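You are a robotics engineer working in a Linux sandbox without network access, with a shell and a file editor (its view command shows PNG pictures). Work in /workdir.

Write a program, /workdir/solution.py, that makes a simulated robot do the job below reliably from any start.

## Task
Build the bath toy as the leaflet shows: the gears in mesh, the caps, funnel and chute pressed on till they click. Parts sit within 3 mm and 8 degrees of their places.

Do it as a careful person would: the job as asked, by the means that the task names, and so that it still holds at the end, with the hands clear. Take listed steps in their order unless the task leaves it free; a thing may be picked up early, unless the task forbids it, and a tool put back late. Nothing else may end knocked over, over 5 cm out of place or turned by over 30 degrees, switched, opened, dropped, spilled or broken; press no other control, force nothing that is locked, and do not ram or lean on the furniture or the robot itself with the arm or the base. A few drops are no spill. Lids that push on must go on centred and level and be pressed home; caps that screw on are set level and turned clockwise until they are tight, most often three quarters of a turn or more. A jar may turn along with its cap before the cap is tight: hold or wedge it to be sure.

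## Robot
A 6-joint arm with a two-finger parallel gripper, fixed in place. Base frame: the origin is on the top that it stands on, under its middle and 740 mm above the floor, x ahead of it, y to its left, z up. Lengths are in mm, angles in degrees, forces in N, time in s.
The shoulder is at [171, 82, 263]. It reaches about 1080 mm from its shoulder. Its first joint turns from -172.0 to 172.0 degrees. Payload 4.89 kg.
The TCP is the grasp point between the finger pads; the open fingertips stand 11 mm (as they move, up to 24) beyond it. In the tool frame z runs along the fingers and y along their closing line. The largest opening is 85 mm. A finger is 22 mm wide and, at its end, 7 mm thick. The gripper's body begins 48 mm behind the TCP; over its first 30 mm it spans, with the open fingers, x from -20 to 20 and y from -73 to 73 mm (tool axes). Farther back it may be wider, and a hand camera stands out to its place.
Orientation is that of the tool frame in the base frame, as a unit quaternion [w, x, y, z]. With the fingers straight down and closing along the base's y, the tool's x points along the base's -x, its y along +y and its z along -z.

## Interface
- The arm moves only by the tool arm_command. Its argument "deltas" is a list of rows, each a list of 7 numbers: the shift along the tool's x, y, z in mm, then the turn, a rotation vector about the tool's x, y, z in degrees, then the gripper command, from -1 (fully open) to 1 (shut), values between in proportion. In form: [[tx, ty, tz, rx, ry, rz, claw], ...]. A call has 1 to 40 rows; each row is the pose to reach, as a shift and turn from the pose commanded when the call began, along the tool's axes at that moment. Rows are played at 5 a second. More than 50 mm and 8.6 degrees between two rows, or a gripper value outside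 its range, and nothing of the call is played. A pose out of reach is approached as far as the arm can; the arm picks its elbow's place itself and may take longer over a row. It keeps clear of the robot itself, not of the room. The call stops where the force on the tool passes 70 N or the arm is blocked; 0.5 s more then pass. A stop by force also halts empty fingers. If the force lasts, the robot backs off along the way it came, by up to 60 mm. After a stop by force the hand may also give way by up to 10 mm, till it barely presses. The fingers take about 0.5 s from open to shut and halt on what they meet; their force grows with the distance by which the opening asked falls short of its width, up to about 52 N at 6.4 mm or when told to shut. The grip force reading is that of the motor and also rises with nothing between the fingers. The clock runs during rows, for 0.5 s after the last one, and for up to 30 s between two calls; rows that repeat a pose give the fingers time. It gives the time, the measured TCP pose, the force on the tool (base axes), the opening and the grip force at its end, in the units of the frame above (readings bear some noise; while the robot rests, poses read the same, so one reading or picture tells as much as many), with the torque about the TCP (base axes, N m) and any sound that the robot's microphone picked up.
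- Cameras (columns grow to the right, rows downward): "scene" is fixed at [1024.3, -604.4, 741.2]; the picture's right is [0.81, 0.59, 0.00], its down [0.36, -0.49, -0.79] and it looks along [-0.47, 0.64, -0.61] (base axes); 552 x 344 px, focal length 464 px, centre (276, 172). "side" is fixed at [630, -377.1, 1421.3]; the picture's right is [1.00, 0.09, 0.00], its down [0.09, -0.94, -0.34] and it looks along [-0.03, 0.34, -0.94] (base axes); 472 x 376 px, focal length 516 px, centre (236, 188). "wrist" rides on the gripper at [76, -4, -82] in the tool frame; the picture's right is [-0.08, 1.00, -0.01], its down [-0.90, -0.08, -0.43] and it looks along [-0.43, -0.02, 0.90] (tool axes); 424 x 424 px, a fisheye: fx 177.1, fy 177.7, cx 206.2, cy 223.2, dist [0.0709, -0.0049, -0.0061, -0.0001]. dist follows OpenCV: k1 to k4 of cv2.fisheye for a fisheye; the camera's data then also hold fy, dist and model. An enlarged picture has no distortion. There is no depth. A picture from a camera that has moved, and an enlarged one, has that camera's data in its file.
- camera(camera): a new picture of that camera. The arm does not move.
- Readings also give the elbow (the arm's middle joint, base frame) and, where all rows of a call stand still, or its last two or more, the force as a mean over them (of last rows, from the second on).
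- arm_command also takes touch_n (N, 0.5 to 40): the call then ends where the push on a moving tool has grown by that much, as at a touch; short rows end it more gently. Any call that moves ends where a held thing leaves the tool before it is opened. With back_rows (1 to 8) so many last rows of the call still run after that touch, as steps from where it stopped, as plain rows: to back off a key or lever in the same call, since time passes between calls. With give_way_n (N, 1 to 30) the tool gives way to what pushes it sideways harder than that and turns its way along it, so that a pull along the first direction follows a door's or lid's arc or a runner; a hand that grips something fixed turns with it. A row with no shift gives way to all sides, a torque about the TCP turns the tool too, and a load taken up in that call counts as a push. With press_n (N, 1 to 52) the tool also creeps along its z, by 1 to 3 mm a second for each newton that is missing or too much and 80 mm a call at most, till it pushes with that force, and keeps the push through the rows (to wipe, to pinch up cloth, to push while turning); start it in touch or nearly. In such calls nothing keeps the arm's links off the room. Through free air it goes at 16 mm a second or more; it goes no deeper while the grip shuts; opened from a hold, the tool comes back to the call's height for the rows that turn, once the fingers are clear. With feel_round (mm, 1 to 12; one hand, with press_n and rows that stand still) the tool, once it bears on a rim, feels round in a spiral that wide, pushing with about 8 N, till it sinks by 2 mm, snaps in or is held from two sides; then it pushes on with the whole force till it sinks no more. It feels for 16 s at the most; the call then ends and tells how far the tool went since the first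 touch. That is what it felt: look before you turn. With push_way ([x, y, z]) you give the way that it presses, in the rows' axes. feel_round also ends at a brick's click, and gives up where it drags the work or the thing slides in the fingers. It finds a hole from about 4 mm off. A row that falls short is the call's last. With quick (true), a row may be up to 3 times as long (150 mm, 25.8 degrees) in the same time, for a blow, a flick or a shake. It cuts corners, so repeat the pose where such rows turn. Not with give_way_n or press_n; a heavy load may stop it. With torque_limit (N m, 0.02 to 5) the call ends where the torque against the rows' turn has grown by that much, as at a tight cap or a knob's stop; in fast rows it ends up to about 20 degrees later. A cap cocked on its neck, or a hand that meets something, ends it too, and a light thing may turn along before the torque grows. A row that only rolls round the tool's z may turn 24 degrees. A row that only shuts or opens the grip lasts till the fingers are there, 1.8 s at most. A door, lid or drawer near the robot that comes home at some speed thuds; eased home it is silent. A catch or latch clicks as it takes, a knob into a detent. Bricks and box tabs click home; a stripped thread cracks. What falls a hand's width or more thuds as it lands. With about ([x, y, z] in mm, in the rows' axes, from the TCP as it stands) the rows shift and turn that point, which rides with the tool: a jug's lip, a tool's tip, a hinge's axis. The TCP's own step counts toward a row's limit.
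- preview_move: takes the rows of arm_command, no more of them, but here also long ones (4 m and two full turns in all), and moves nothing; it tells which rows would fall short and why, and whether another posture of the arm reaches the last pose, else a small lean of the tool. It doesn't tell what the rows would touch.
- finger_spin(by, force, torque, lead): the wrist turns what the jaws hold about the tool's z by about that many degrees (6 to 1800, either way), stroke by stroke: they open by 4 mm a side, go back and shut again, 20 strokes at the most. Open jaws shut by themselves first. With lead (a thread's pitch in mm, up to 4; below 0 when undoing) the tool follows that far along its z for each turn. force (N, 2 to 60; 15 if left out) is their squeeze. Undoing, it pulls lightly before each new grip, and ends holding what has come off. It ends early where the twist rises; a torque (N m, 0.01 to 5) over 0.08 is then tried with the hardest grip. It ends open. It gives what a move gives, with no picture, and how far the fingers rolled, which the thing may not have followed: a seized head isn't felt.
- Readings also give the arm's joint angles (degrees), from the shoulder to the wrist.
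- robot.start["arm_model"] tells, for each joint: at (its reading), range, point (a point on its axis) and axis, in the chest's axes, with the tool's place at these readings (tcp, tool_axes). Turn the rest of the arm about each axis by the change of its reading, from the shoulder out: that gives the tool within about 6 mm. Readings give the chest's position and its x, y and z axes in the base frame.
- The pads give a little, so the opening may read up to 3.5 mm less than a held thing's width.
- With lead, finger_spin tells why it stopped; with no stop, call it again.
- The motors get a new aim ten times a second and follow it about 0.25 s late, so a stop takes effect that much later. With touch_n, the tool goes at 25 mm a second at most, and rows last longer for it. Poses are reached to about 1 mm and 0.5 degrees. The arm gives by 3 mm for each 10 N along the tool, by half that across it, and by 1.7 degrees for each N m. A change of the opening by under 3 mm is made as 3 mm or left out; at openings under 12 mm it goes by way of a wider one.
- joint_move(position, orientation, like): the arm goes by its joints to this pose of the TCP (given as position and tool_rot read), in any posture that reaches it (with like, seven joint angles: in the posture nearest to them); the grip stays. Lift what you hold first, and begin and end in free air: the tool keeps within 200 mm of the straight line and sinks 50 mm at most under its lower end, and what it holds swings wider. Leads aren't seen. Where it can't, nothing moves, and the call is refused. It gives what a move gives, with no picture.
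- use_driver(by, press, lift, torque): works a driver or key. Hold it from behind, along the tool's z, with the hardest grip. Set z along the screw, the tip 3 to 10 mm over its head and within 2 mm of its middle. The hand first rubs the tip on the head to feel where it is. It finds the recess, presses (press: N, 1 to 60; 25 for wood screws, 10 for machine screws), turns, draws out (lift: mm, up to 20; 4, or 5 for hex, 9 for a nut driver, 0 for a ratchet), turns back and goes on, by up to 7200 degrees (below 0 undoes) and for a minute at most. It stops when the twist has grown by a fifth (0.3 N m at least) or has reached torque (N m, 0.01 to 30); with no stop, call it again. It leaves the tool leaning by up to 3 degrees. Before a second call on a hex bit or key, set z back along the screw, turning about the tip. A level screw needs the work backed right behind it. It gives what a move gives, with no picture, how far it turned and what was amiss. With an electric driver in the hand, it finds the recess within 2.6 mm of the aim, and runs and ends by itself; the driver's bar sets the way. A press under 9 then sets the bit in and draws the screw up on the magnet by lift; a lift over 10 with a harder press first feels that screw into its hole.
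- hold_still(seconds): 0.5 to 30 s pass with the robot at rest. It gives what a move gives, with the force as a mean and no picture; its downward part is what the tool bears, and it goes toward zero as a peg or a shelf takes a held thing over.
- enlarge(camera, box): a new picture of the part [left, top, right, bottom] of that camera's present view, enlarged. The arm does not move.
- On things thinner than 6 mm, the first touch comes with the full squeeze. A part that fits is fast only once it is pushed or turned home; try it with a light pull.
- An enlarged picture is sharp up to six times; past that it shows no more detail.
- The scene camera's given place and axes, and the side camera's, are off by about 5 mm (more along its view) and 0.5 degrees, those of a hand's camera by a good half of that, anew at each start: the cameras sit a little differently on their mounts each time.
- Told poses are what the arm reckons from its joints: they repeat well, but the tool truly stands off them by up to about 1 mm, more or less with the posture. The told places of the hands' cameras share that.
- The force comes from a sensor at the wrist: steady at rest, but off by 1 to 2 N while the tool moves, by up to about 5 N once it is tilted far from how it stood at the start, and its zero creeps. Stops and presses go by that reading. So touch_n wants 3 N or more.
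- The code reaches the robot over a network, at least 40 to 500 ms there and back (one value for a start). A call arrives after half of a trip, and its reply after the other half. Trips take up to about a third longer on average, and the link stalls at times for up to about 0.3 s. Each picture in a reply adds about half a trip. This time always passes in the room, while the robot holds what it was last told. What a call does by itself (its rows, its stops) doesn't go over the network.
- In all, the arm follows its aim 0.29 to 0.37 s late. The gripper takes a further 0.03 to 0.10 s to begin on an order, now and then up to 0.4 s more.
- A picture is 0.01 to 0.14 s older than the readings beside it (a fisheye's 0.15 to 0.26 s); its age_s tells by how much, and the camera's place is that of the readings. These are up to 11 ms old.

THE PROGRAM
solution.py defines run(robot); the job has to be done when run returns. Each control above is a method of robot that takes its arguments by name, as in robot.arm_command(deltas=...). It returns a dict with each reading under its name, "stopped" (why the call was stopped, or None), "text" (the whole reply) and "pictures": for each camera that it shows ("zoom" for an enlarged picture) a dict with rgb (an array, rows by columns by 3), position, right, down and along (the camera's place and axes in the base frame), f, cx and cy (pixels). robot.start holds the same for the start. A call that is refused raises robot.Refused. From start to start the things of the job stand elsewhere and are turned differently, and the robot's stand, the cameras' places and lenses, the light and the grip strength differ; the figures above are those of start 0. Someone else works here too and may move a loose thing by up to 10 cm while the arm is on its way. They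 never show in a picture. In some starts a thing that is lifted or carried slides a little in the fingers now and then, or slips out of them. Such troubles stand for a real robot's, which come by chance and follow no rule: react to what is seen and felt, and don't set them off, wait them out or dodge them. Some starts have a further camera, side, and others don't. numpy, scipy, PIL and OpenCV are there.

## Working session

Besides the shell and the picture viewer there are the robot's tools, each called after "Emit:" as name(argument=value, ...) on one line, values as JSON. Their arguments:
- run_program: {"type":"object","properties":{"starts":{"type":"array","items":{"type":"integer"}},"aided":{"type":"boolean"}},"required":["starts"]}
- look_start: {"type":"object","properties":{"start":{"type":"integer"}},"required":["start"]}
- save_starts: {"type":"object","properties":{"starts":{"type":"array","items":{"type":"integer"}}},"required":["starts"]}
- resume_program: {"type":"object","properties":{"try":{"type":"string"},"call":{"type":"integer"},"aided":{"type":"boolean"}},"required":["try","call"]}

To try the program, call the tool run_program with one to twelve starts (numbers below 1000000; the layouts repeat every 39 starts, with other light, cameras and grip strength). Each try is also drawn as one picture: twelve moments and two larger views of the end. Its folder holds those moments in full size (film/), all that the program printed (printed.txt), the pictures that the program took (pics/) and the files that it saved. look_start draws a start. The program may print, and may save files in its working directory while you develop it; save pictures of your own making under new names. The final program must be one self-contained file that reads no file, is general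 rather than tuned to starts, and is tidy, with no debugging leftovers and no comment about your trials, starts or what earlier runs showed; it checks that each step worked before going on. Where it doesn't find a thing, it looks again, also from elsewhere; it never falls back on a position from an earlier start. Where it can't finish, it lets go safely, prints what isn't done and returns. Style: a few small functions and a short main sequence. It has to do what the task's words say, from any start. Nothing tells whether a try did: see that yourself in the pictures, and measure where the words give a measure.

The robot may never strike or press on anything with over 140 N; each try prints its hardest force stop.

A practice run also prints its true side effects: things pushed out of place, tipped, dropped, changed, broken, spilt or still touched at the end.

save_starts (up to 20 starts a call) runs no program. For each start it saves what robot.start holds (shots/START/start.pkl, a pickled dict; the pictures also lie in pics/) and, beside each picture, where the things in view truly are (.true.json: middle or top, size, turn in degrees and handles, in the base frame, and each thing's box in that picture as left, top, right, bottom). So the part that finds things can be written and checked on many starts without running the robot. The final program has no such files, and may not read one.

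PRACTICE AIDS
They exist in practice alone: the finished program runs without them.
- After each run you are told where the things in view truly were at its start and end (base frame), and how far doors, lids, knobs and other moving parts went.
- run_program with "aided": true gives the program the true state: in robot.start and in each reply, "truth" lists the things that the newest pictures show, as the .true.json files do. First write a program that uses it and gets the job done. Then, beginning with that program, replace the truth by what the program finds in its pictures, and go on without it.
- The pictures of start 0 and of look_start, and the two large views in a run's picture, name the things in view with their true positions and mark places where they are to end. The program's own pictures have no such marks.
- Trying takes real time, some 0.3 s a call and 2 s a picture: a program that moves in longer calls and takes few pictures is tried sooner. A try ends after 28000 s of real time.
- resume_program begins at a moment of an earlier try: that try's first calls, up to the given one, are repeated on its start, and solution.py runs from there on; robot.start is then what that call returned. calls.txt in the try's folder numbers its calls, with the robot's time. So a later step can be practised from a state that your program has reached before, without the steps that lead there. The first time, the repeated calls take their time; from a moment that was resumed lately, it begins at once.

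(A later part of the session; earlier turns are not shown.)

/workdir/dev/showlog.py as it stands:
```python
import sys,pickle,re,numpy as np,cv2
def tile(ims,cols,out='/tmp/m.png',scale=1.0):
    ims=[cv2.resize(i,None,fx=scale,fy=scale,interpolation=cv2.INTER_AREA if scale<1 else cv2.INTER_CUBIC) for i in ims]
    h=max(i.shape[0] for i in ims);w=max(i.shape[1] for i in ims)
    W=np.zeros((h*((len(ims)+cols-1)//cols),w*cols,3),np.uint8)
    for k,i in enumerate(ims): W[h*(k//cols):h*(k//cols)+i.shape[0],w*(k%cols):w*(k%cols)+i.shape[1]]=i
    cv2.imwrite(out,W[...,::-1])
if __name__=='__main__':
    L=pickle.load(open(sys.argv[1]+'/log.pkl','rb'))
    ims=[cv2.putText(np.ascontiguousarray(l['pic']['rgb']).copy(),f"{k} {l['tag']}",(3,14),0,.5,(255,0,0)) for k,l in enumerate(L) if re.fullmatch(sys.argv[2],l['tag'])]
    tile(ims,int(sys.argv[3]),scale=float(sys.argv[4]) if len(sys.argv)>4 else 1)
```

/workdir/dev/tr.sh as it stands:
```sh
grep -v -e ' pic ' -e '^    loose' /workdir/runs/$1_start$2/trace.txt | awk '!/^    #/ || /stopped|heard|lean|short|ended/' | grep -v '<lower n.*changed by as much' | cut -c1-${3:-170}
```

```bash
cd /workdir && cat dev/f_plan.py dev/g_job.py dev/z_wrap.py
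```

```text
# ---------------------------------------------------------------- choosing a grip

OPEN_BY, LOOSE_BY = 13, 7  # how much wider than a part the jaws open to take it and to leave it
CARRY = 90  # the nominal height of a carried part's underside


@dataclass
class Grip:
    tool: np.ndarray  # the tool's pose in the part's frame
    width: float
    cost: float = 0

    @property
    def slanted(self):
        return tilt_of(self.tool) < 179


def grips(part):
    """All the ways to hold the part."""
    yaws, rolls = ((0, 180), range(-20, 21, 10)) if part.symmetry == 360 else (range(0, 360, 15), (0,))
    for rank, (y, floor, width) in enumerate(part.grips):
        for yaw, pitch, roll, aside in product(yaws, range(-60, 61, 12), rolls, (0, -4, 4)):
            shift, lean = np.clip(pitch / 6, -5, 5), np.radians(abs(pitch))
            pivot = frame(0, y, floor + 6 * np.cos(lean) + (11 - abs(shift)) * np.sin(lean), yaw)
            tool = pivot @ frame(aside, pitch=pitch, roll=roll) @ DOWN @ frame(shift, 0, 6 - fingertip(width))
            yield Grip(tool, width, 4 * rank + abs(pitch) / 3 + 2 * abs(roll) + abs(aside))


def room_at(arm, obstacles, tool, gap, lift):
    """How clear the arm stays on its way down to that pose; below zero if it can't get there."""
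    room = obstacles.clearance(np.concatenate([arm.hand(frame(z=z) @ tool, gap) for z in (0, lift / 2)]))
    if room < 0.5:
        return -1
    low, high = arm.solve(tool), arm.solve(frame(z=lift) @ tool)
    if low is None or high is None or abs(low - high).max() > 90:
        return -1
    return room if min(obstacles.clearance(arm.balls(high, gap)), obstacles.clearance(arm.balls(low, gap)) + 8) > 8 else -1


def way_out(bench, part):
    """The level shift that draws the part out from under the board's edge."""
    slab = bench.on_board(SLAB)[0]
    shadow = Obstacles([np.r_[slab, slab - [0, 0, 50]]])
    low = part.corners[part.corners[:, 2] < slab[:, 2].min() + 1]
    local = put(inv(bench.board), part.middle)[:2]
    inner = bench.scale * (SLAB[0].max(0)[:2] - 18)
    outward = put(frame(yaw=bearing(local - np.clip(local, -inner, inner)) + bearing(bench.board[:, 0])), [1, 0, 0])
    far = next((far for far in range(0, 60, 2) if not len(low) or shadow.clearance(as_balls(low + far * outward)) > 3), 0)
    return frame(*far * outward)


def lift_of(bench, part):
    return max(bench.height(CARRY) - part.corners[:, 2].min(), 20)


def free_places(bench, part):
    """Upright poses for the part on bare table, the nearest first."""
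    obstacles = bench.obstacles(but=part)
    points = put(bench.board, box(range(-400, 401, 40), range(-280, 161, 40), (0,)))
    ring = np.concatenate([lathe([(r, 12)], sides=16) for r in np.linspace(5, part.radius + 35, 6)])
    points = [p for p in points if 400 < norm(p[:2]) < 800 and obstacles.clearance(as_balls(p + ring)) > 10]
    return [frame(*point) for point in sorted(points, key=lambda point: norm(point - part.middle))[:12:2]]


def set_down(arm, bench, obstacles, part, grip, place, turns):
    """The part's pose at that place, in the first of the turns that leaves the arm room; else None."""
    def roll(goal):
        tools = [pose @ grip.tool for pose in (part.pose, goal)]
        return abs(wrap(np.subtract(*[bearing(tool[:, 1]) - bearing(tool[:, 3]) for tool in tools])))

    lift = lift_of(bench, part.at(place))
    goals = sorted([place @ frame(yaw=turn) for turn in turns], key=roll)
    return next((goal for goal in goals if room_at(arm, obstacles, goal @ grip.tool, grip.width + LOOSE_BY, lift) > 0), None)


def choose_grip(arm, bench, part, seat):
    """A grip, and the pose to which it brings the part: the seat if it can, else a handier place."""
    obstacles, lift, options = bench.obstacles(but=part), lift_of(bench, part), []
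    for grip in grips(part):
        tool = part.pose @ grip.tool
        room = obstacles.clearance(arm.hand(tool, grip.width + OPEN_BY))
        if room > 0.5:
            roll = abs(wrap(bearing(tool[:, 1]) - bearing(arm.pose[:, 1])))
            options.append((grip.cost - 1.5 * min(room, 6) + roll / 90, grip))
    usable = []
    for _, grip in sorted(options, key=lambda option: (option[1].slanted, option[0])):
        if len(usable) < 30 and room_at(arm, obstacles, part.pose @ grip.tool, grip.width + OPEN_BY, lift) > 0:
            usable.append(grip)
            if not grip.slanted:
                goal = set_down(arm, bench, obstacles, part, grip, seat, np.arange(0, 360, part.symmetry))
                if goal is not None:
                    return grip, goal
    turns = bearing(seat[:, 0]) + np.arange(-90, 91 if part.symmetry == 360 else 270, 30)
    for grip, place in product(usable, free_places(bench, part)):
        goal = set_down(arm, bench, obstacles, part, grip, place, turns)
        if goal is not None:
            return grip, goal
    raise Trouble(f"the {part.name} can't be gripped where it lies")


# ---------------------------------------------------------------- handling parts

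def take(arm, bench, part, grip):
    """Grips the part, after a last look at it, and lifts it."""
    lift = lift_of(bench, part)
    arm.jaws(grip.width + OPEN_BY)
    follow(arm, route(arm, bench.obstacles(), frame(z=lift) @ part.pose @ grip.tool))
    arm.line(frame(z=40) @ part.pose @ grip.tool)
    now = fitted(part, [bench.zoom(arm, part.middle, part.radius + 20)], [2, 2, 0, 2])
    print("  last look", (now.middle - part.middle).round(1), round(now.score, 2))  #D
    if now.score < 0.5 * part.score or norm(now.middle - part.middle) > 4:
        raise Trouble(f"the {part.name} has moved")
    tool = frame(*(now.middle - part.middle) / 2) @ part.pose @ grip.tool
    arm.settle(frame(z=30) @ tool)
    if not arm.line(tool, 5, touch_n=6):
        if arm.pose[2, 3] > tool[2, 3] + 3:
            raise Trouble(f"the fingers met something beside the {part.name}")
        arm.rise(2)
    held = part.at(inv(arm.pose) @ tool @ inv(grip.tool))
    arm.jaws(0)
    if abs(arm.gap - grip.width) > 4:
        raise Trouble(f"the fingers missed the {part.name}")
    arm.held = held
    bench.loose.remove(part)
    if not (arm.line(frame(z=1) @ way_out(bench, part) @ arm.pose, 8) and arm.rise(lift)):
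        raise Trouble(arm.reading["stopped"])


def look_in_hand(arm):
    """Measures how the part sits in the fingers: as it was gripped, or slid and turned between the pads."""
    held, pads = arm.held.moved(arm.pose), arm.pose @ frame(z=fingertip(arm.gap) - 8)
    view = arm.zoom(held.middle, held.radius + 15)
    view.free |= view.cover([put(pads, box((-13, 13), (-arm.gap / 2 - 3, arm.gap / 2 + 3), (-30, 12)))])
    kept = fitted(held, [view], [1, 1, 0, 2], pads)
    across = frame(yaw=bearing(pads[:, 1]))
    turns = [across @ frame(roll=tilt) @ inv(across) for tilt in range(-40, 41, 5)]
    slid = [fitted(part, [view], [5, 1, 5, 5, 10], pads) for part in (kept, best_turns([patch_of(view, held, [])], held, turns)[0])]
    for f in [kept] + slid:  #D
        print("  in hand", round(f.score, 2), (inv(pads) @ f.pose @ inv(held.pose) @ pads)[:3, 3].round(1), turn_of(inv(pads) @ f.pose @ inv(held.pose) @ pads).round(1))  #D
    unmoved = norm(kept.middle - held.middle) < 1.8
    best = max([kept] + slid, key=lambda part: part.score + 0.15 * (part is kept and unmoved))
    arm.robot.extra.setdefault("drawn", []).append((len(arm.robot.log), best.solids))  #D
    if best.score < 0.3:
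        raise Trouble(f"the {held.name} does not sit right in the fingers")
    arm.held = best.moved(inv(arm.pose))


def bring(arm, bench, goal, above):
    """Carries the held part to that height above its goal and lines it up."""
    def tool(height):
        return frame(z=height) @ goal @ inv(arm.held.pose)

    follow(arm, route(arm, bench.obstacles(), tool(lift_of(bench, arm.held.at(goal)))))
    if not arm.line(tool(above + 6), 5, touch_n=6):
        arm.rise(10)
    if arm.gap < 8:
        raise Trouble(f"the {arm.held.name} has slipped out")
    look_in_hand(arm)
    arm.settle(tool(above), arm.held.pose[:3, 3], 0.5)


def lower(arm, goal):
    """Lowers the held part till it bears on something; tells how far above its goal that is."""
    def short():
        return (arm.pose @ arm.held.pose)[2, 3] - goal[2, 3]

    arm.line(frame(z=-short() - 4) @ arm.pose, 3, touch_n=6)
    print("  lower", round(short(), 1), ((arm.pose @ arm.held.pose)[:2, 3] - goal[:2, 3]).round(1))  #D
    if arm.gap < 8:
        raise Trouble(f"the {arm.held.name} has slipped out")
    return short()


def release(arm):
    """Opens the fingers and rises clear; gives the part as it was left."""
    part, arm.held = arm.held and arm.held.moved(arm.pose), None
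    arm.jaws(arm.gap + LOOSE_BY + 1)
    arm.rise(60)
    arm.jaws(85)
    return part


def put_down(arm, bench, goal):
    follow(arm, route(arm, bench.obstacles(), frame(z=50) @ goal @ inv(arm.held.pose)))
    lower(arm, goal)
    bench.loose.insert(0, release(arm))


def slip_on(arm, seat):
    """Lowers the held part over its post, turning a gear till its teeth drop into mesh."""
    part, short = arm.held, lower(arm, seat)
    if short > part.bore - 2.5:
        arm.play([arm.pose] * 5, press_n=9, feel_round=4)
        print("  feel", arm.reading["text"])  #D
        arm.rise(1.5)
        short = lower(arm, seat)
    if short > part.bore - 2.5:
        raise Trouble(f"the {part.name} does not go over its post")
    for _ in range(9 if part.teeth else 0):
        if short < 3.5:
            return
        spin = frame(z=2.5, yaw=np.copysign(6.5, arm.reading["joint angles"][6]))
        axle = frame(*(arm.pose @ part.pose)[:3, 3])
        arm.line(axle @ spin @ inv(axle) @ arm.pose)
        short = lower(arm, seat)


def press(arm, forces):
    """Pushes down harder and harder till something clicks; tells whether it did."""
    for force in forces:
        if not arm.clicked:
            arm.play([arm.pose] * 6, press_n=force)
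    return arm.clicked


def press_home(arm, bench, part):
    """Presses on the part with the fingertips."""
    y, height, gap = part.push
    obstacles = bench.obstacles()
    tools = [part.pose @ frame(0, y, height + fingertip(gap), yaw) @ DOWN for yaw in range(90, 450, 180 if gap else 30)]
    tools = [tool for tool in tools if room_at(arm, obstacles, tool, gap, 50) > 0]
    if not tools:
        raise Trouble(f"there is no room to press the {part.name}")
    tool = min(tools, key=lambda tool: norm(turn_of(inv(arm.pose) @ tool)))
    arm.jaws(gap)
    follow(arm, route(arm, obstacles, frame(z=50) @ tool))
    arm.settle(frame(z=12) @ tool)
    arm.line(frame(z=-3) @ tool, 3, touch_n=5)
    press(arm, (20, 35, 52, 52))
    arm.rise(60)
    arm.jaws(85)


def inspect(arm, bench, part):
    """The part as it is seen on its seat; None if it isn't there."""
    go_look(arm, bench.obstacles(), part.middle, 220, 28)
    view = arm.zoom(part.middle, part.radius + 20)
    spins = [frame(yaw=yaw) for yaw in np.arange(0, part.symmetry % 360 + 1, 3.75)]
    part = max([part.at(part.pose @ spin) for spin in spins], key=lambda part: agreement(view, part.solids))
    seen = fitted(part, [view], [1, 1, 5, 3])
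    print("  inspect", (seen.middle - part.middle).round(1), round(seen.score, 2))  #D
    return seen if seen.score > 0.45 and norm(seen.middle - part.middle) < 4.5 else None


def mount(arm, bench, seat):
    """Puts the held part on its seat and makes sure that it sits there."""
    part = arm.held.at(seat)
    bring(arm, bench, seat, part.bore + 4)
    arm.clicked = False
    slip_on(arm, seat)
    if len(part.push):
        press(arm, (12, 24))
    bench.loose.insert(0, release(arm))
    if len(part.push) and not arm.clicked:
        press_home(arm, bench, part)
    seen = inspect(arm, bench, part)
    if seen is None or len(part.push) and not arm.clicked:
        raise Trouble(f"the {part.name} is not home")
    bench.loose.pop(0)
    bench.built.append(seen)


def recover(arm, bench):
    """Frees the hand after a mishap and looks at what lies under it."""
    if arm.held and arm.gap > 8:
        with suppress(Trouble):
            arm.rise(lift_of(bench, arm.held.moved(arm.pose)))
            part, grip = arm.held.moved(arm.pose), Grip(inv(arm.held.pose), arm.gap)
            for place in free_places(bench, part):
                goal = set_down(arm, bench, bench.obstacles(), part, grip, place, range(0, 360, 30))
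                if goal is not None:
                    follow(arm, route(arm, bench.obstacles(), frame(z=50) @ goal @ grip.tool))
                    break
        with suppress(Trouble):
            lower(arm, bench.board)
    below = [*put(arm.pose, [0, 0, 20])[:2], bench.height(0)]
    release(arm)
    with suppress(Trouble):
        scan(arm, bench, below, 330)


def add_part(arm, bench, kind, x, y, z, yaw):
    """Does one step of the leaflet, beginning anew after a mishap."""
    seat = bench.board @ frame(*np.multiply((x, y, z), bench.scale), yaw)
    for _ in range(8):
        print("STEP", kind.name)  #D
        try:
            part = find_part(arm, bench, kind)
            grip, goal = choose_grip(arm, bench, part, seat)
            print("  grip", round(180 - tilt_of(grip.tool)), grip.cost, goal[:3, 3].round())  #D
            take(arm, bench, part, grip)
            if np.allclose(goal[:, 3], seat[:, 3]):
                return mount(arm, bench, goal)
            put_down(arm, bench, goal)
        except Trouble as trouble:
            print(f"Trying again: {trouble}")
            recover(arm, bench)
    raise Trouble(f"the {kind.name} could not be fitted")


def run(robot):
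    arm, bench = Arm(robot), None
    try:
        bench = find_board(arm)
        measure_board(arm, bench)
        survey(arm, bench, NEAR_PLACES)
        for step in STEPS:
            add_part(arm, bench, *step)
        print("The bath toy is built.")
    except Trouble as trouble:
        left = [step[0].name for step in STEPS[len(bench.built) if bench else 0:]]
        print(f"Not done: {', '.join(left)} ({trouble}).")
    arm.rise(40)


import pickle as _pickle, time as _time, sys as _sys, io as _io, builtins as _b
_run = run
_KN={'stopped','text','t','position','tool_rot','wrist_force','wrist_torque','finger_gap','grasp_force','joint angles','elbow',"joints allow a turn about the tool's z of",'chest position','chest axes','pictures','mean force','truth'}
class _Proxy:
    def __init__(s, robot, out):
        s.robot, s.start, s.Refused, s.log, s.tag, s.extra, s.out = robot, robot.start, robot.Refused, [], '', {}, out
    def __getattr__(s, name):
        def f(**kw):
            st=[];fr=_sys._getframe(1)
            while fr and fr.f_code.co_name!='run': st.append(fr.f_code.co_name);fr=fr.f_back
            try: r = getattr(s.robot, name)(**kw)
            except s.Refused as e:
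                s.out.write(f'REFUSED {name} {e}\n');s.log.append(dict(name=name,kw=kw,r=None,err=str(e),tag=s.tag,stack=st));raise
            s.log.append(dict(name=name, kw=kw, r=r, tag=s.tag, stack=st))
            if name=='arm_command' or r.get('heard'):
                s.out.write(f"    #{len(s.log)} t{r['t']} {'<'.join(st[:3])} n{len(kw.get('deltas',[]))} { {k:v for k,v in kw.items() if k!='deltas'} or ''} p{r['position']} f{r['wrist_force']} g{r['finger_gap']} {(r['stopped'] or '')[:70]} { {k:v for k,v in r.items() if k not in _KN and not k.startswith('stopped')} or ''}\n")
            elif name=='enlarge': s.out.write(f"    #{len(s.log)} pic {'<'.join(st[1:3])}\n")
            return r
        return f
def run(robot):
    global print
    out=_io.StringIO();p = _Proxy(robot,out);t=_time.process_time()
    print=lambda *a,**k:_b.print(*a,file=out)
    try: _run(p)
    finally:
        _pickle.dump(dict(start=robot.start, log=p.log, **p.extra), open('log.pkl', 'wb'))
        open('trace.txt','w').write(out.getvalue())
        _b.print('\n'.join(l[:150] for l in out.getvalue().splitlines() if l.startswith(('Trying','REFUSED','Not done','The bath')))[-900:],'cpu',round(_time.process_time()-t))
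```

```bash
cd /workdir && cat dev/sv.py dev/ld.py dev/tplan.py; ls runs/011_start0; sh dev/tr.sh 011 0 | grep -v PREVIEW | sed -n 1,140p
```

```text
exec(open('/workdir/dev/ld.py').read())
import re
ims=[]
for r in sys.argv[1].split(','):
    D=load(r if 'start' in r else r.replace(':','_start'))
    for v in shots(D):
        a=sys.argv[2]
        m=re.fullmatch(r'(\d+)-(\d+)',a)
        if (int(m[1])<=v.k<=int(m[2])) if m else (re.search(a,'<'.join(v.stack)) or str(v.k) in a.split(',')):
            ims.append(draw(v,*[s for k,s in D.get('drawn',[]) if k==v.k][-1:],text=f'{r} {v.k} '+[s for s in v.stack if s!='zoom'][0]))
tile(ims[:int(sys.argv[5]) if len(sys.argv)>5 else 99],int(sys.argv[3]),scale=float(sys.argv[4]))
import sys,pickle,time,glob;sys.path.insert(0,'/workdir/dev')
from showlog import tile
exec(''.join(open(f).read() for f in sorted(glob.glob('/workdir/dev/[a-y]_*.py'))))
np.set_printoptions(suppress=True,precision=2,linewidth=200)
def load(r): return pickle.load(open(f'/workdir/runs/{r}/log.pkl','rb'))
def shots(D):
    last=D['start']
    for k,c in enumerate(D['log']):
        r=c['r']
        if not r: continue
        if 'position' in r: last=r
        if 'zoom' in r['pictures']:
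            a=Arm.__new__(Arm);a.reading=last
            hand=[s+2*np.sign(s-s.mean(0)) for s in hand_shape(a.gap)]
            v=View(r['pictures']['zoom'],D.get('mount',np.eye(4)),D.get('white',(1,1,1)),placed(a.pose,hand));v.rgb=np.ascontiguousarray(r['pictures']['zoom']['rgb']);v.tag=c['tag'];v.k=k+1;v.tool=a.pose;v.stack=c['stack'];v.gap=a.gap
            yield v
def draw(v,*shapes,text=''):
    im=v.rgb.copy()
    cv2.drawContours(im,cv2.findContours((~v.free).astype(np.uint8),1,1)[0],-1,(255,0,255))
    for sh in shapes:
        for u in v.project(outline(v,sh)[0]): cv2.circle(im,tuple(np.round(u).astype(int).tolist()),0,(255,255,255))
    return cv2.putText(im,text or str(v.k),(3,14),0,.5,(255,0,0))
SH={'paddle wheel':(WHEEL,np.eye(4)),'large gear':(LARGE_GEAR,np.eye(4)),'small gear':(SMALL_GEAR,np.eye(4)),'hub cap':(CAP,np.eye(4)),'toy funnel':(FUNNEL,frame(0,-5.8)),'water chute':(CHUTE,frame(-4.7,-12,0,-14))}
def true_part(t,sc):
    o=SH[t['name']][1].copy();o[:3,3]*=sc
    return SH[t['name']][0].sized(sc).at(frame(*t['centre'][:2],t['foot_top_z'][0],t['yaw'])@o)
OLD=['008_start0','008_start1','008_start18','008_start21','008_start24','009_start32','009_start19','009_start35','007_start28']
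exec(open('/workdir/dev/ld.py').read())
import os
L=pickle.load(open('/workdir/dev/layouts.pkl','rb'))
class R: pass
LF=pickle.load(open('/workdir/dev/lf.pkl','rb')) if os.path.exists('/workdir/dev/lf.pkl') else {}
def setup(s):
    r=R();r.start=pickle.load(open(f'/workdir/shots/{s}/start.pkl','rb'));arm=Arm(r)
    b=Bench(L[s]['B'],L[s]['sc'])
    if s not in LF:
        fixed=[View(p) for n,p in r.start['pictures'].items() if n!='wrist']
        B,sc=spot_board(fixed[0]);print('   scene board err',(B-b.board)[:3,3],round(sc-b.scale,3),wrap(bearing(B[:,0])-bearing(b.board[:,0])).round(1))
        LF[s]=spot_leaflet(fixed,b.board)[0];pickle.dump(LF,open('/workdir/dev/lf.pkl','wb'))
    b.leaflet=LF[s]
    b.loose=[true_part(t,b.scale) for t in L[s]['things'] if t['name']!='leaflet']
    return arm,b
if __name__=='__main__':
  for s in map(int,sys.argv[1:]) if sys.argv[1:] else range(39):
    arm,b=setup(s);out=[];t0=time.time()
    for kind,x,y,z,yaw in STEPS:
        seat=b.board@frame(*np.multiply((x,y,z),b.scale),yaw)
        for k in range(4):
            p=b.guess(kind)
            try: g,goal=choose_grip(arm,b,p,seat)
            except Trouble as e: out.append(f'FAIL {kind.name} {p.middle.round()}');b.loose.remove(p);b.built.append(p.at(seat));break
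            w=norm(way_out(b,p)[:3,3])
            b.loose.remove(p)
            if np.allclose(goal[:,3],seat[:,3]):
                b.built.append(p.at(goal))
                if g.cost or w: out.append(f'{kind.name} c{g.cost:.0f}'+(f' out{w:.0f}' if w else ''))
                break
            out.append(f'MOVE {kind.name} p{180-tilt_of(g.tool):.0f} c{g.cost:.0f} r{norm(p.middle[:2]-[60,0]):.0f}');b.loose.insert(0,p.at(goal))
        else: out.append('LOOP')
    print(s,round(time.time()-t0,1),'; '.join(out))
calls.txt
film
film.png
log.pkl
pics
printed.txt
solution.py
trace.txt
leaflet 0.64339993723586 [16.00628146 19.91000121  0.18053225]
board [ 5.8978e+02  1.1933e+02 -5.3000e-01] 1.0014 [0.62 1.08 1.88] [-0.11  0.17 -0.05] [1.   0.97 1.   0.96 1.   0.97 0.98 0.99]
white [1.0070627 1.0416014 0.951808 ]
STEP large gear
    upright 0.95 [7.238e+02 6.970e+01 6.000e-01] 0.63 [7.235e+02 6.950e+01 4.000e-01]
    any [(np.float64(0.63), 0), (np.float64(0.63), 0), (np.float64(0.63), 0), (np.float64(0.63), 0), (np.float64(0.63), 0)]
  found large gear [723.5  69.5  17.4] tilt 0 score 0.63
  grip 0 0.0 [590. 108.  17.]
  last look [-0.   0.2  0. ] 0.57
  in hand 0.84 [0.2 0.1 0. ] [-0.  -0.  -0.1]
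  in hand 0.9 [-0.   0.2  0.6] [ 0.  -0.2 -0.1]
  in hand 0.9 [-0.   0.2  0.6] [-0.  -0.2 -0.1]
  lower 1.0 [ 0.3 -0.1]
  inspect [0.  0.1 2. ] 0.9
STEP small gear
    upright 0.93 [ 4.342e+02 -9.730e+01 -1.000e-01] 0.9 [ 4.341e+02 -9.760e+01 -1.000e-01]
  found small gear [434.1 -97.6  16.9] tilt 0 score 0.9
  grip 0 0.0 [637. 141.  17.]
  last look [-0.4 -0.2  0. ] 0.91
  in hand 0.77 [ 0.2 -0.2  0. ] [-0.  -0.   0.8]
  in hand 0.8 [ 0.6 -0.2 -0.3] [-0.  -1.5  0.7]
  in hand 0.8 [ 0.6 -0.2 -0.3] [ 0.  -1.5  0.8]
  lower 0.7 [ 0.8 -0.2]
  inspect [0.8 0.  0.3] 0.8
STEP paddle wheel
    upright 0.99 [960.5  79.4   1.1] 0.99 [9.605e+02 7.960e+01 4.000e-01]
  found paddle wheel [960.5  79.6  17.4] tilt 0 score 0.99
  grip 0 0.0 [545. 135.  17.]
  last look [ 0.  -0.1  0. ] 0.99
  in hand 0.85 [-0.2 -0.  -0. ] [-0.   0.   0.9]
  in hand 0.82 [-0.4 -0.   0.5] [0.  0.2 0.7]
  in hand 0.82 [-0.4 -0.   0.5] [0.  0.2 0.7]
  lower 1.1 [0.4 0.1]
  inspect [ 0.1 -0.1  0.1] 0.9
STEP cap
    upright 0.88 [8.801e+02 4.480e+01 3.000e-01] 1.0 [ 8.803e+02  4.510e+01 -6.000e-01]
  found cap [880.3  45.1   7.4] tilt 0 score 1.0
  grip 0 0.0 [590. 108.  53.]
  last look [-0.1 -0.1 -0. ] 1.0
  in hand 0.64 [0.1 0.1 0. ] [-0.  -0.   0.9]
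  in hand 0.75 [-0.5  0.1 -0.1] [0.  7.  1.3]
  in hand 0.75 [-0.5  0.  -0.2] [-0.   6.8  0.8]
  lower 1.3 [ 0.3 -0.1]
    #256 t301.7 play<press<mount n6 {'press_n': 24} p[590.5, 108.0, 80.5] f[-7.0, 0.5, 22.4] g24.2  {'heard': 'snap'}
  inspect [ 1.  -0.4  2.7] 1.0
STEP cap
    upright 0.92 [235.2 298.3  -0. ] 1.0 [235.1 298.7  -0.4]
  found cap [235.1 298.7   7.6] tilt 0 score 1.0
  grip 0 0.0 [637. 141.  53.]
  last look [-0.2  0.1  0. ] 1.0
  in hand 0.76 [ 0.3 -0.6 -0. ] [-0.  -0.   2.9]
  in hand 0.71 [ 4.8 -0.3 -2.6] [  0.6 -19.4   8.9]
  in hand 0.72 [ 5.  -0.3 -2.8] [  0.7 -19.7   4.3]
  lower 1.6 [0.4 0. ]
Trying again: there is no room to press the cap
STEP cap
    upright 0.45 [636.2 147.   46. ] 0.24 [636.2 146.9  11.5]
    any [(np.float64(0.24), 0), (np.float64(0.88), 178), (np.float64(0.89), 178), (np.float64(0.9), 178), (np.float64(0.35), 146)]
  found cap [637.3 140.9  58.3] tilt 178 score 0.9
Trying again: the cap can't be gripped where it lies
STEP cap
    upright 0.44 [636.  147.5  45.7] 0.17 [636.3 146.7  15.5]
    any [(np.float64(0.17), 0), (np.float64(0.86), 179), (np.float64(0.86), 179), (np.float64(0.52), 130), (np.float64(0.86), 179)]
  found cap [637.2 140.8  58.3] tilt 179 score 0.86
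Trying again: the cap can't be gripped where it lies
STEP cap
    upright 0.45 [636.1 147.2  45.7] 0.19 [636.2 146.9  15.4]
    any [(np.float64(0.19), 0), (np.float64(0.97), 178), (np.float64(0.97), 178), (np.float64(0.55), 132), (np.float64(0.98), 178)]
  found cap [637.3 140.8  58.3] tilt 178 score 0.98
Trying again: the cap can't be gripped where it lies
STEP cap
    upright 0.44 [635.9 147.3  45. ] 0.2 [636.  146.6  17.3]
    any [(np.float64(0.2), 0), (np.float64(0.96), 179), (np.float64(0.97), 179), (np.float64(0.56), 132), (np.float64(0.97), 178)]
  found cap [637.3 140.6  58.4] tilt 178 score 0.97
Trying again: the cap can't be gripped where it lies
STEP cap
    upright 0.45 [636.5 147.   45.6] 0.14 [634.9 148.5  32.2]
    any [(np.float64(0.14), 0), (np.float64(0.92), 179), (np.float64(0.94), 179), (np.float64(0.94), 179), (np.float64(0.5), 120)]
  found cap [637.6 140.7  58.2] tilt 179 score 0.94
Trying again: the cap can't be gripped where it lies
STEP cap
    upright 0.45 [636.  147.1  45.5] 0.19 [636.3 147.1  15. ]
    any [(np.float64(0.19), 0), (np.float64(0.87), 178), (np.float64(0.89), 178), (np.float64(0.5), 120), (np.float64(0.88), 178)]
  found cap [637.3 140.8  58.4] tilt 178 score 0.89
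Trying again: the cap can't be gripped where it lies
STEP cap
    upright 0.43 [635.8 147.5  44.3] 0.23 [636.1 146.4  11.6]
    any [(np.float64(0.23), 0), (np.float64(0.77), 178), (np.float64(0.77), 178), (np.float64(0.51), 129), (np.float64(0.76), 178)]
  found cap [637.3 140.6  58.1] tilt 178 score 0.77
Trying again: the cap can't be gripped where it lies
Not done: cap, cap, chute, funnel (the cap could not be fitted).
```

```bash
cd /workdir && grep -v ' pic ' runs/011_start0/trace.txt | sed -n '/STEP cap/,$p' | cut -c1-220 | sed -n 1,90p; python3 - <<'E'
import json,glob
for f in sorted(glob.glob('/workdir/shots/0/pics/*true.json'))[:1]:
    print(open(f).read()[:3500])
E
```

```text
STEP cap
    #226 t264.7 play<follow<go_look n12  p[855.0, 61.4, 192.3] f[-0.9, -0.2, -0.1] g85.0  
    loose [('chute', 0.97, 185.0, 51.0), ('funnel', 0.95, 339.0, 230.0), ('cap', 0.89, 880.0, 45.0), ('cap', 0.89, 235.0, 298.0), ('funnel', 0.88, 595.0, 113.0), ('cap', 0.65, 867.0, 169.0)]
    #230 t268.4 play<follow<go_look n5  p[792.8, 117.7, 132.6] f[-0.5, 0.2, 0.1] g85.0  
    #234 t272.1 play<follow<go_look n6  p[885.4, 33.7, 117.2] f[-0.8, 0.1, -0.1] g85.0  
    upright 0.88 [8.801e+02 4.480e+01 3.000e-01] 1.0 [ 8.803e+02  4.510e+01 -6.000e-01]
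  found cap [880.3  45.1   7.4] tilt 0 score 1.0
  grip 0 0.0 [590. 108.  53.]
    #237 t275.8 play<jaws<take n3  p[885.4, 34.1, 117.2] f[-0.5, -0.1, 0.2] g37.4  
    #239 t277.4 play<follow<take n3  p[879.7, 44.8, 117.2] f[-0.6, -0.7, 0.5] g37.4  
    #240 t278.8 play<line<take n3  p[880.6, 45.5, 66.4] f[-0.6, -0.3, 0.1] g37.4  
  last look [-0.1 -0.1 -0. ] 1.0
    #243 t281.3 play<line<settle n1  p[880.1, 44.8, 57.1] f[-0.6, 0.1, 0.2] g37.4  
    #244 t283.5 play<line<take n7 {'touch_n': 6} p[880.1, 44.8, 27.1] f[-0.7, -0.5, 0.8] g37.4  
    #245 t285.1 play<jaws<take n3  p[880.2, 44.7, 27.6] f[-0.2, -0.3, 1.1] g24.2  
    #246 t286.1 play<line<take n1  p[880.1, 44.8, 27.6] f[-0.1, 0.2, 0.7] g24.2  
    #247 t288.3 play<line<rise n7  p[880.0, 44.6, 118.5] f[0.0, 0.5, -0.4] g24.2  
    #249 t291.5 play<follow<bring n11  p[590.4, 108.6, 116.8] f[0.2, 0.4, 0.2] g24.2  
    #250 t293.1 play<line<bring n4 {'touch_n': 6} p[590.6, 107.4, 99.3] f[-0.3, -0.2, 0.3] g24.2  
  in hand 0.64 [0.1 0.1 0. ] [-0.  -0.   0.9]
  in hand 0.75 [-0.5  0.1 -0.1] [0.  7.  1.3]
  in hand 0.75 [-0.5  0.  -0.2] [-0.   6.8  0.8]
    #253 t295.8 play<line<settle n1  p[590.3, 107.2, 94.2] f[-0.1, -0.2, 0.0] g24.2  
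    #254 t297.7 play<line<lower n6 {'touch_n': 6} p[590.6, 107.4, 81.6] f[-0.1, -0.6, 1.3] g24.2 stopped in row 6: the force on the tool changed by as much as was aske 
  lower 1.3 [ 0.3 -0.1]
    #255 t299.7 play<press<mount n6 {'press_n': 12} p[590.8, 107.5, 81.4] f[-1.6, 1.3, 12.8] g24.2  
    #256 t301.7 play<press<mount n6 {'press_n': 24} p[590.5, 108.0, 80.5] f[-7.0, 0.5, 22.4] g24.2  {'heard': 'snap'}
    #257 t303.7 play<jaws<release n3  p[590.4, 108.0, 80.5] f[0.0, -0.4, 0.6] g32.0  
    #258 t305.4 play<line<rise n4  p[590.4, 106.5, 132.6] f[-0.3, 0.4, -0.6] g32.0  
    #259 t307.2 play<jaws<release n3  p[589.9, 106.5, 131.9] f[-0.6, 0.4, -0.8] g85.0  
    #261 t309.0 play<follow<go_look n4  p[609.2, 89.2, 173.4] f[-0.1, 0.1, -0.7] g85.0  
  inspect [ 1.  -0.4  2.7] 1.0
STEP cap
    #265 t314.8 play<follow<go_look n16  p[208.4, 312.3, 192.2] f[-0.1, 0.1, 0.1] g85.0  
    loose [('chute', 0.97, 185.0, 51.0), ('funnel', 0.95, 339.0, 230.0), ('cap', 0.9, 235.0, 299.0), ('funnel', 0.88, 595.0, 113.0), ('cap', 0.65, 867.0, 169.0)]
    #269 t318.5 play<follow<go_look n5  p[137.7, 357.1, 132.4] f[0.0, -0.2, 0.4] g85.0  
    #273 t322.2 play<follow<go_look n6  p[242.3, 287.9, 116.2] f[-0.5, 0.3, 0.2] g85.0  
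    upright 0.92 [235.2 298.3  -0. ] 1.0 [235.1 298.7  -0.4]
  found cap [235.1 298.7   7.6] tilt 0 score 1.0
  grip 0 0.0 [637. 141.  53.]
    #276 t325.8 play<jaws<take n3  p[242.2, 288.1, 116.3] f[-0.2, 0.3, -0.1] g37.1  
    #278 t327.6 play<follow<take n4  p[235.3, 298.8, 117.6] f[-0.1, -0.2, -0.4] g37.1  
    #279 t329.0 play<line<take n3  p[234.9, 298.4, 67.3] f[0.0, -0.1, 0.2] g37.1  
  last look [-0.2  0.1  0. ] 1.0
    #282 t331.8 play<line<settle n2  p[235.1, 298.3, 56.7] f[-0.1, 0.3, 0.2] g37.1  
    #283 t333.8 play<line<take n6 {'touch_n': 6} p[235.2, 298.8, 27.5] f[0.0, -0.1, 0.2] g37.1  
    #284 t335.4 play<jaws<take n3  p[235.2, 298.7, 27.6] f[-0.3, -0.1, 0.0] g24.2  
    #285 t336.4 play<line<take n1  p[235.4, 299.0, 28.6] f[-0.2, 0.2, -0.5] g24.2  
    #286 t338.4 play<line<rise n6  p[235.2, 298.7, 118.4] f[0.2, 0.2, 0.1] g24.2  
    #288 t342.5 play<follow<bring n15  p[637.1, 139.8, 116.0] f[-0.3, -0.3, -0.3] g24.2  
    #289 t344.1 play<line<bring n4 {'touch_n': 6} p[636.5, 140.6, 100.2] f[0.1, 1.0, 0.0] g24.2  
  in hand 0.76 [ 0.3 -0.6 -0. ] [-0.  -0.   2.9]
  in hand 0.71 [ 4.8 -0.3 -2.6] [  0.6 -19.4   8.9]
  in hand 0.72 [ 5.  -0.3 -2.8] [  0.7 -19.7   4.3]
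    #292 t346.9 play<line<settle n1  p[636.7, 140.9, 94.0] f[-0.3, 0.3, 0.1] g24.2  
    #293 t348.8 play<line<lower n6 {'touch_n': 6} p[636.8, 140.6, 82.0] f[-0.5, 0.4, 0.5] g24.2 stopped in row 6: the force on the tool changed by as much as was aske 
  lower 1.6 [0.4 0. ]
    #294 t350.8 play<press<mount n6 {'press_n': 12} p[637.2, 140.7, 81.8] f[-2.7, -1.8, 12.1] g24.2  
    #295 t352.8 play<press<mount n6 {'press_n': 24} p[637.3, 140.6, 81.7] f[-8.0, -0.7, 24.8] g24.2  
    #296 t355.3 play<jaws<release n3  p[637.2, 140.5, 81.9] f[-0.5, 0.4, 0.0] g32.8  
    #297 t357.1 play<line<rise n5  p[636.3, 141.1, 132.0] f[-0.1, 0.3, -0.8] g32.8  
    #298 t358.9 play<jaws<release n3  p[636.3, 141.1, 131.8] f[-0.1, 0.2, -0.6] g85.0  
Trying again: there is no room to press the cap
    #299 t360.3 play<jaws<release n3  p[636.3, 141.1, 131.8] f[0.1, 0.2, -0.8] g85.0  
    #300 t361.9 play<line<rise n4  p[636.3, 141.1, 191.5] f[-0.4, -0.1, 0.1] g85.0  
    #301 t363.3 play<jaws<release n3  p[636.3, 141.1, 191.3] f[-0.5, -0.3, -0.5] g85.0  
    #303 t365.1 play<follow<go_look n4  p[627.3, 159.0, 243.4] f[-0.1, 0.3, -0.9] g85.0  
    loose [('chute', 0.97, 185.0, 51.0), ('funnel', 0.95, 339.0, 230.0), ('cap', 0.81, 635.0, 150.0), ('cap', 0.65, 867.0, 169.0), ('funnel', 0.48, 557.0, 132.0)]
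STEP cap
    #307 t368.4 play<follow<go_look n3  p[624.4, 178.2, 209.8] f[-0.4, -0.1, -0.5] g85.0  
    loose [('chute', 0.97, 185.0, 51.0), ('funnel', 0.95, 339.0, 230.0), ('cap', 0.81, 635.0, 150.0), ('cap', 0.65, 867.0, 169.0), ('funnel', 0.49, 557.0, 132.0)]
    #311 t372.0 play<follow<go_look n5  p[604.3, 258.8, 149.8] f[0.5, -0.7, 0.2] g85.0  
    #315 t375.6 play<follow<go_look n6  p[634.0, 136.6, 134.9] f[-0.4, 0.9, -0.2] g85.0  
    upright 0.45 [636.2 147.   46. ] 0.24 [636.2 146.9  11.5]
    any [(np.float64(0.24), 0), (np.float64(0.88), 178), (np.float64(0.89), 178), (np.float64(0.9), 178), (np.float64(0.35), 146)]
  found cap [637.3 140.9  58.3] tilt 178 score 0.9
Trying again: the cap can't be gripped where it lies
    #318 t379.4 play<jaws<release n3  p[633.9, 136.6, 134.9] f[-0.2, 0.7, -0.1] g85.0  
    #319 t381.2 play<line<rise n5  p[633.6, 136.7, 194.7] f[0.2, 0.1, -1.0] g85.0  
    #320 t382.6 play<jaws<release n3  p[633.7, 136.7, 194.7] f[-0.3, 0.0, -1.2] g85.0  
    #322 t384.5 play<follow<go_look n4  p[625.8, 153.9, 243.0] f[-0.3, 0.4, -0.2] g85.0  
    loose [('chute', 0.97, 185.0, 51.0), ('funnel', 0.95, 339.0, 230.0), ('cap', 0.82, 636.0, 150.0), ('cap', 0.65, 867.0, 169.0), ('funnel', 0.49, 557.0, 132.0)]
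STEP cap
    #326 t387.9 play<follow<go_look n4  p[623.9, 179.2, 209.5] f[0.2, -0.2, -0.2] g85.0  
    loose [('chute', 0.97, 185.0, 51.0), ('funnel', 0.95, 339.0, 230.0), ('cap', 0.82, 636.0, 150.0), ('cap', 0.65, 867.0, 169.0), ('funnel', 0.49, 557.0, 132.0)]
    #330 t391.5 play<follow<go_look n5  p[606.1, 260.2, 151.2] f[-0.1, 0.1, 0.1] g85.0  
    #334 t395.2 play<follow<go_look n6  p[634.6, 137.5, 134.1] f[-0.3, 0.4, -0.5] g85.0  
    upright 0.44 [636.  147.5  45.7] 0.17 [636.3 146.7  15.5]
    any [(np.float64(0.17), 0), (np.float64(0.86), 179), (np.float64(0.86), 179), (np.float64(0.52), 130), (np.float64(0.86), 179)]
  found cap [637.2 140.8  58.3] tilt 179 score 0.86
{"time_s": 0.0, "things": [{"name": "paddle wheel", "centre": [960.0, 80.0, 17.0], "size": [76.0, 76.0, 34.0], "yaw": 166.0, "tilt": 0, "foot_top_z": [0.0, 34.0], "box": [433, 265, 474, 300]}, {"name": "large gear", "centre": [724.0, 70.0, 17.0], "size": [71.0, 71.0, 34.0], "yaw": 147.0, "tilt": 0, "foot_top_z": [0.0, 34.0], "box": [328, 224, 361, 250]}, {"name": "small gear", "centre": [434.0, -98.0, 17.0], "size": [55.0, 55.0, 34.0], "yaw": 122.0, "tilt": 0, "foot_top_z": [0.0, 34.0], "box": [184, 212, 208, 235]}, {"name": "hub cap", "centre": [235.0, 299.0, 8.0], "size": [24.0, 24.0, 16.0], "yaw": -19.0, "tilt": 0, "foot_top_z": [0.0, 16.0], "box": [236, 119, 245, 127]}, {"name": "hub cap", "centre": [880.0, 45.0, 8.0], "size": [24.0, 24.0, 16.0], "yaw": 155.0, "tilt": 0, "foot_top_z": [0.0, 16.0], "box": [400, 270, 414, 284]}, {"name": "hub cap", "centre": [867.0, 170.0, 8.0], "size": [24.0, 24.0, 16.0], "yaw": 54.0, "tilt": 0, "foot_top_z": [0.0, 16.0], "box": [419, 232, 431, 244]}, {"name": "toy funnel", "centre": [339.0, 229.0, 15.0], "size": [87.0, 44.0, 30.0], "yaw": -44.0, "tilt": 0, "foot_top_z":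 [0.0, 30.0], "box": [245, 132, 263, 156]}, {"name": "water chute", "centre": [186.0, 48.0, 14.0], "size": [99.0, 58.0, 28.0], "yaw": -107.0, "tilt": 0, "foot_top_z": [0.0, 28.0], "box": [149, 145, 187, 165]}]}
```

```bash
cd /workdir && grep ' pic ' runs/011_start0/trace.txt | sed -n 30,60p; python3 dev/sv.py 011:0 '232-345' 5 0.9 20
```

```text
    #172 pic look_in_hand<bring
    #184 pic inspect<mount
    #188 pic zoom<scan
    #192 pic zoom<find_part
    #196 pic zoom<find_part
    #202 pic zoom<take
    #213 pic look_in_hand<bring
    #224 pic inspect<mount
    #228 pic zoom<scan
    #232 pic zoom<find_part
    #236 pic zoom<find_part
    #242 pic zoom<take
    #252 pic look_in_hand<bring
    #263 pic inspect<mount
    #267 pic zoom<scan
    #271 pic zoom<find_part
    #275 pic zoom<find_part
    #281 pic zoom<take
    #291 pic look_in_hand<bring
    #305 pic zoom<scan
    #309 pic zoom<scan
    #313 pic zoom<find_part
    #317 pic zoom<find_part
    #324 pic zoom<scan
    #328 pic zoom<scan
    #332 pic zoom<find_part
    #336 pic zoom<find_part
    #343 pic zoom<scan
    #347 pic zoom<scan
    #351 pic zoom<find_part
    #355 pic zoom<find_part
```

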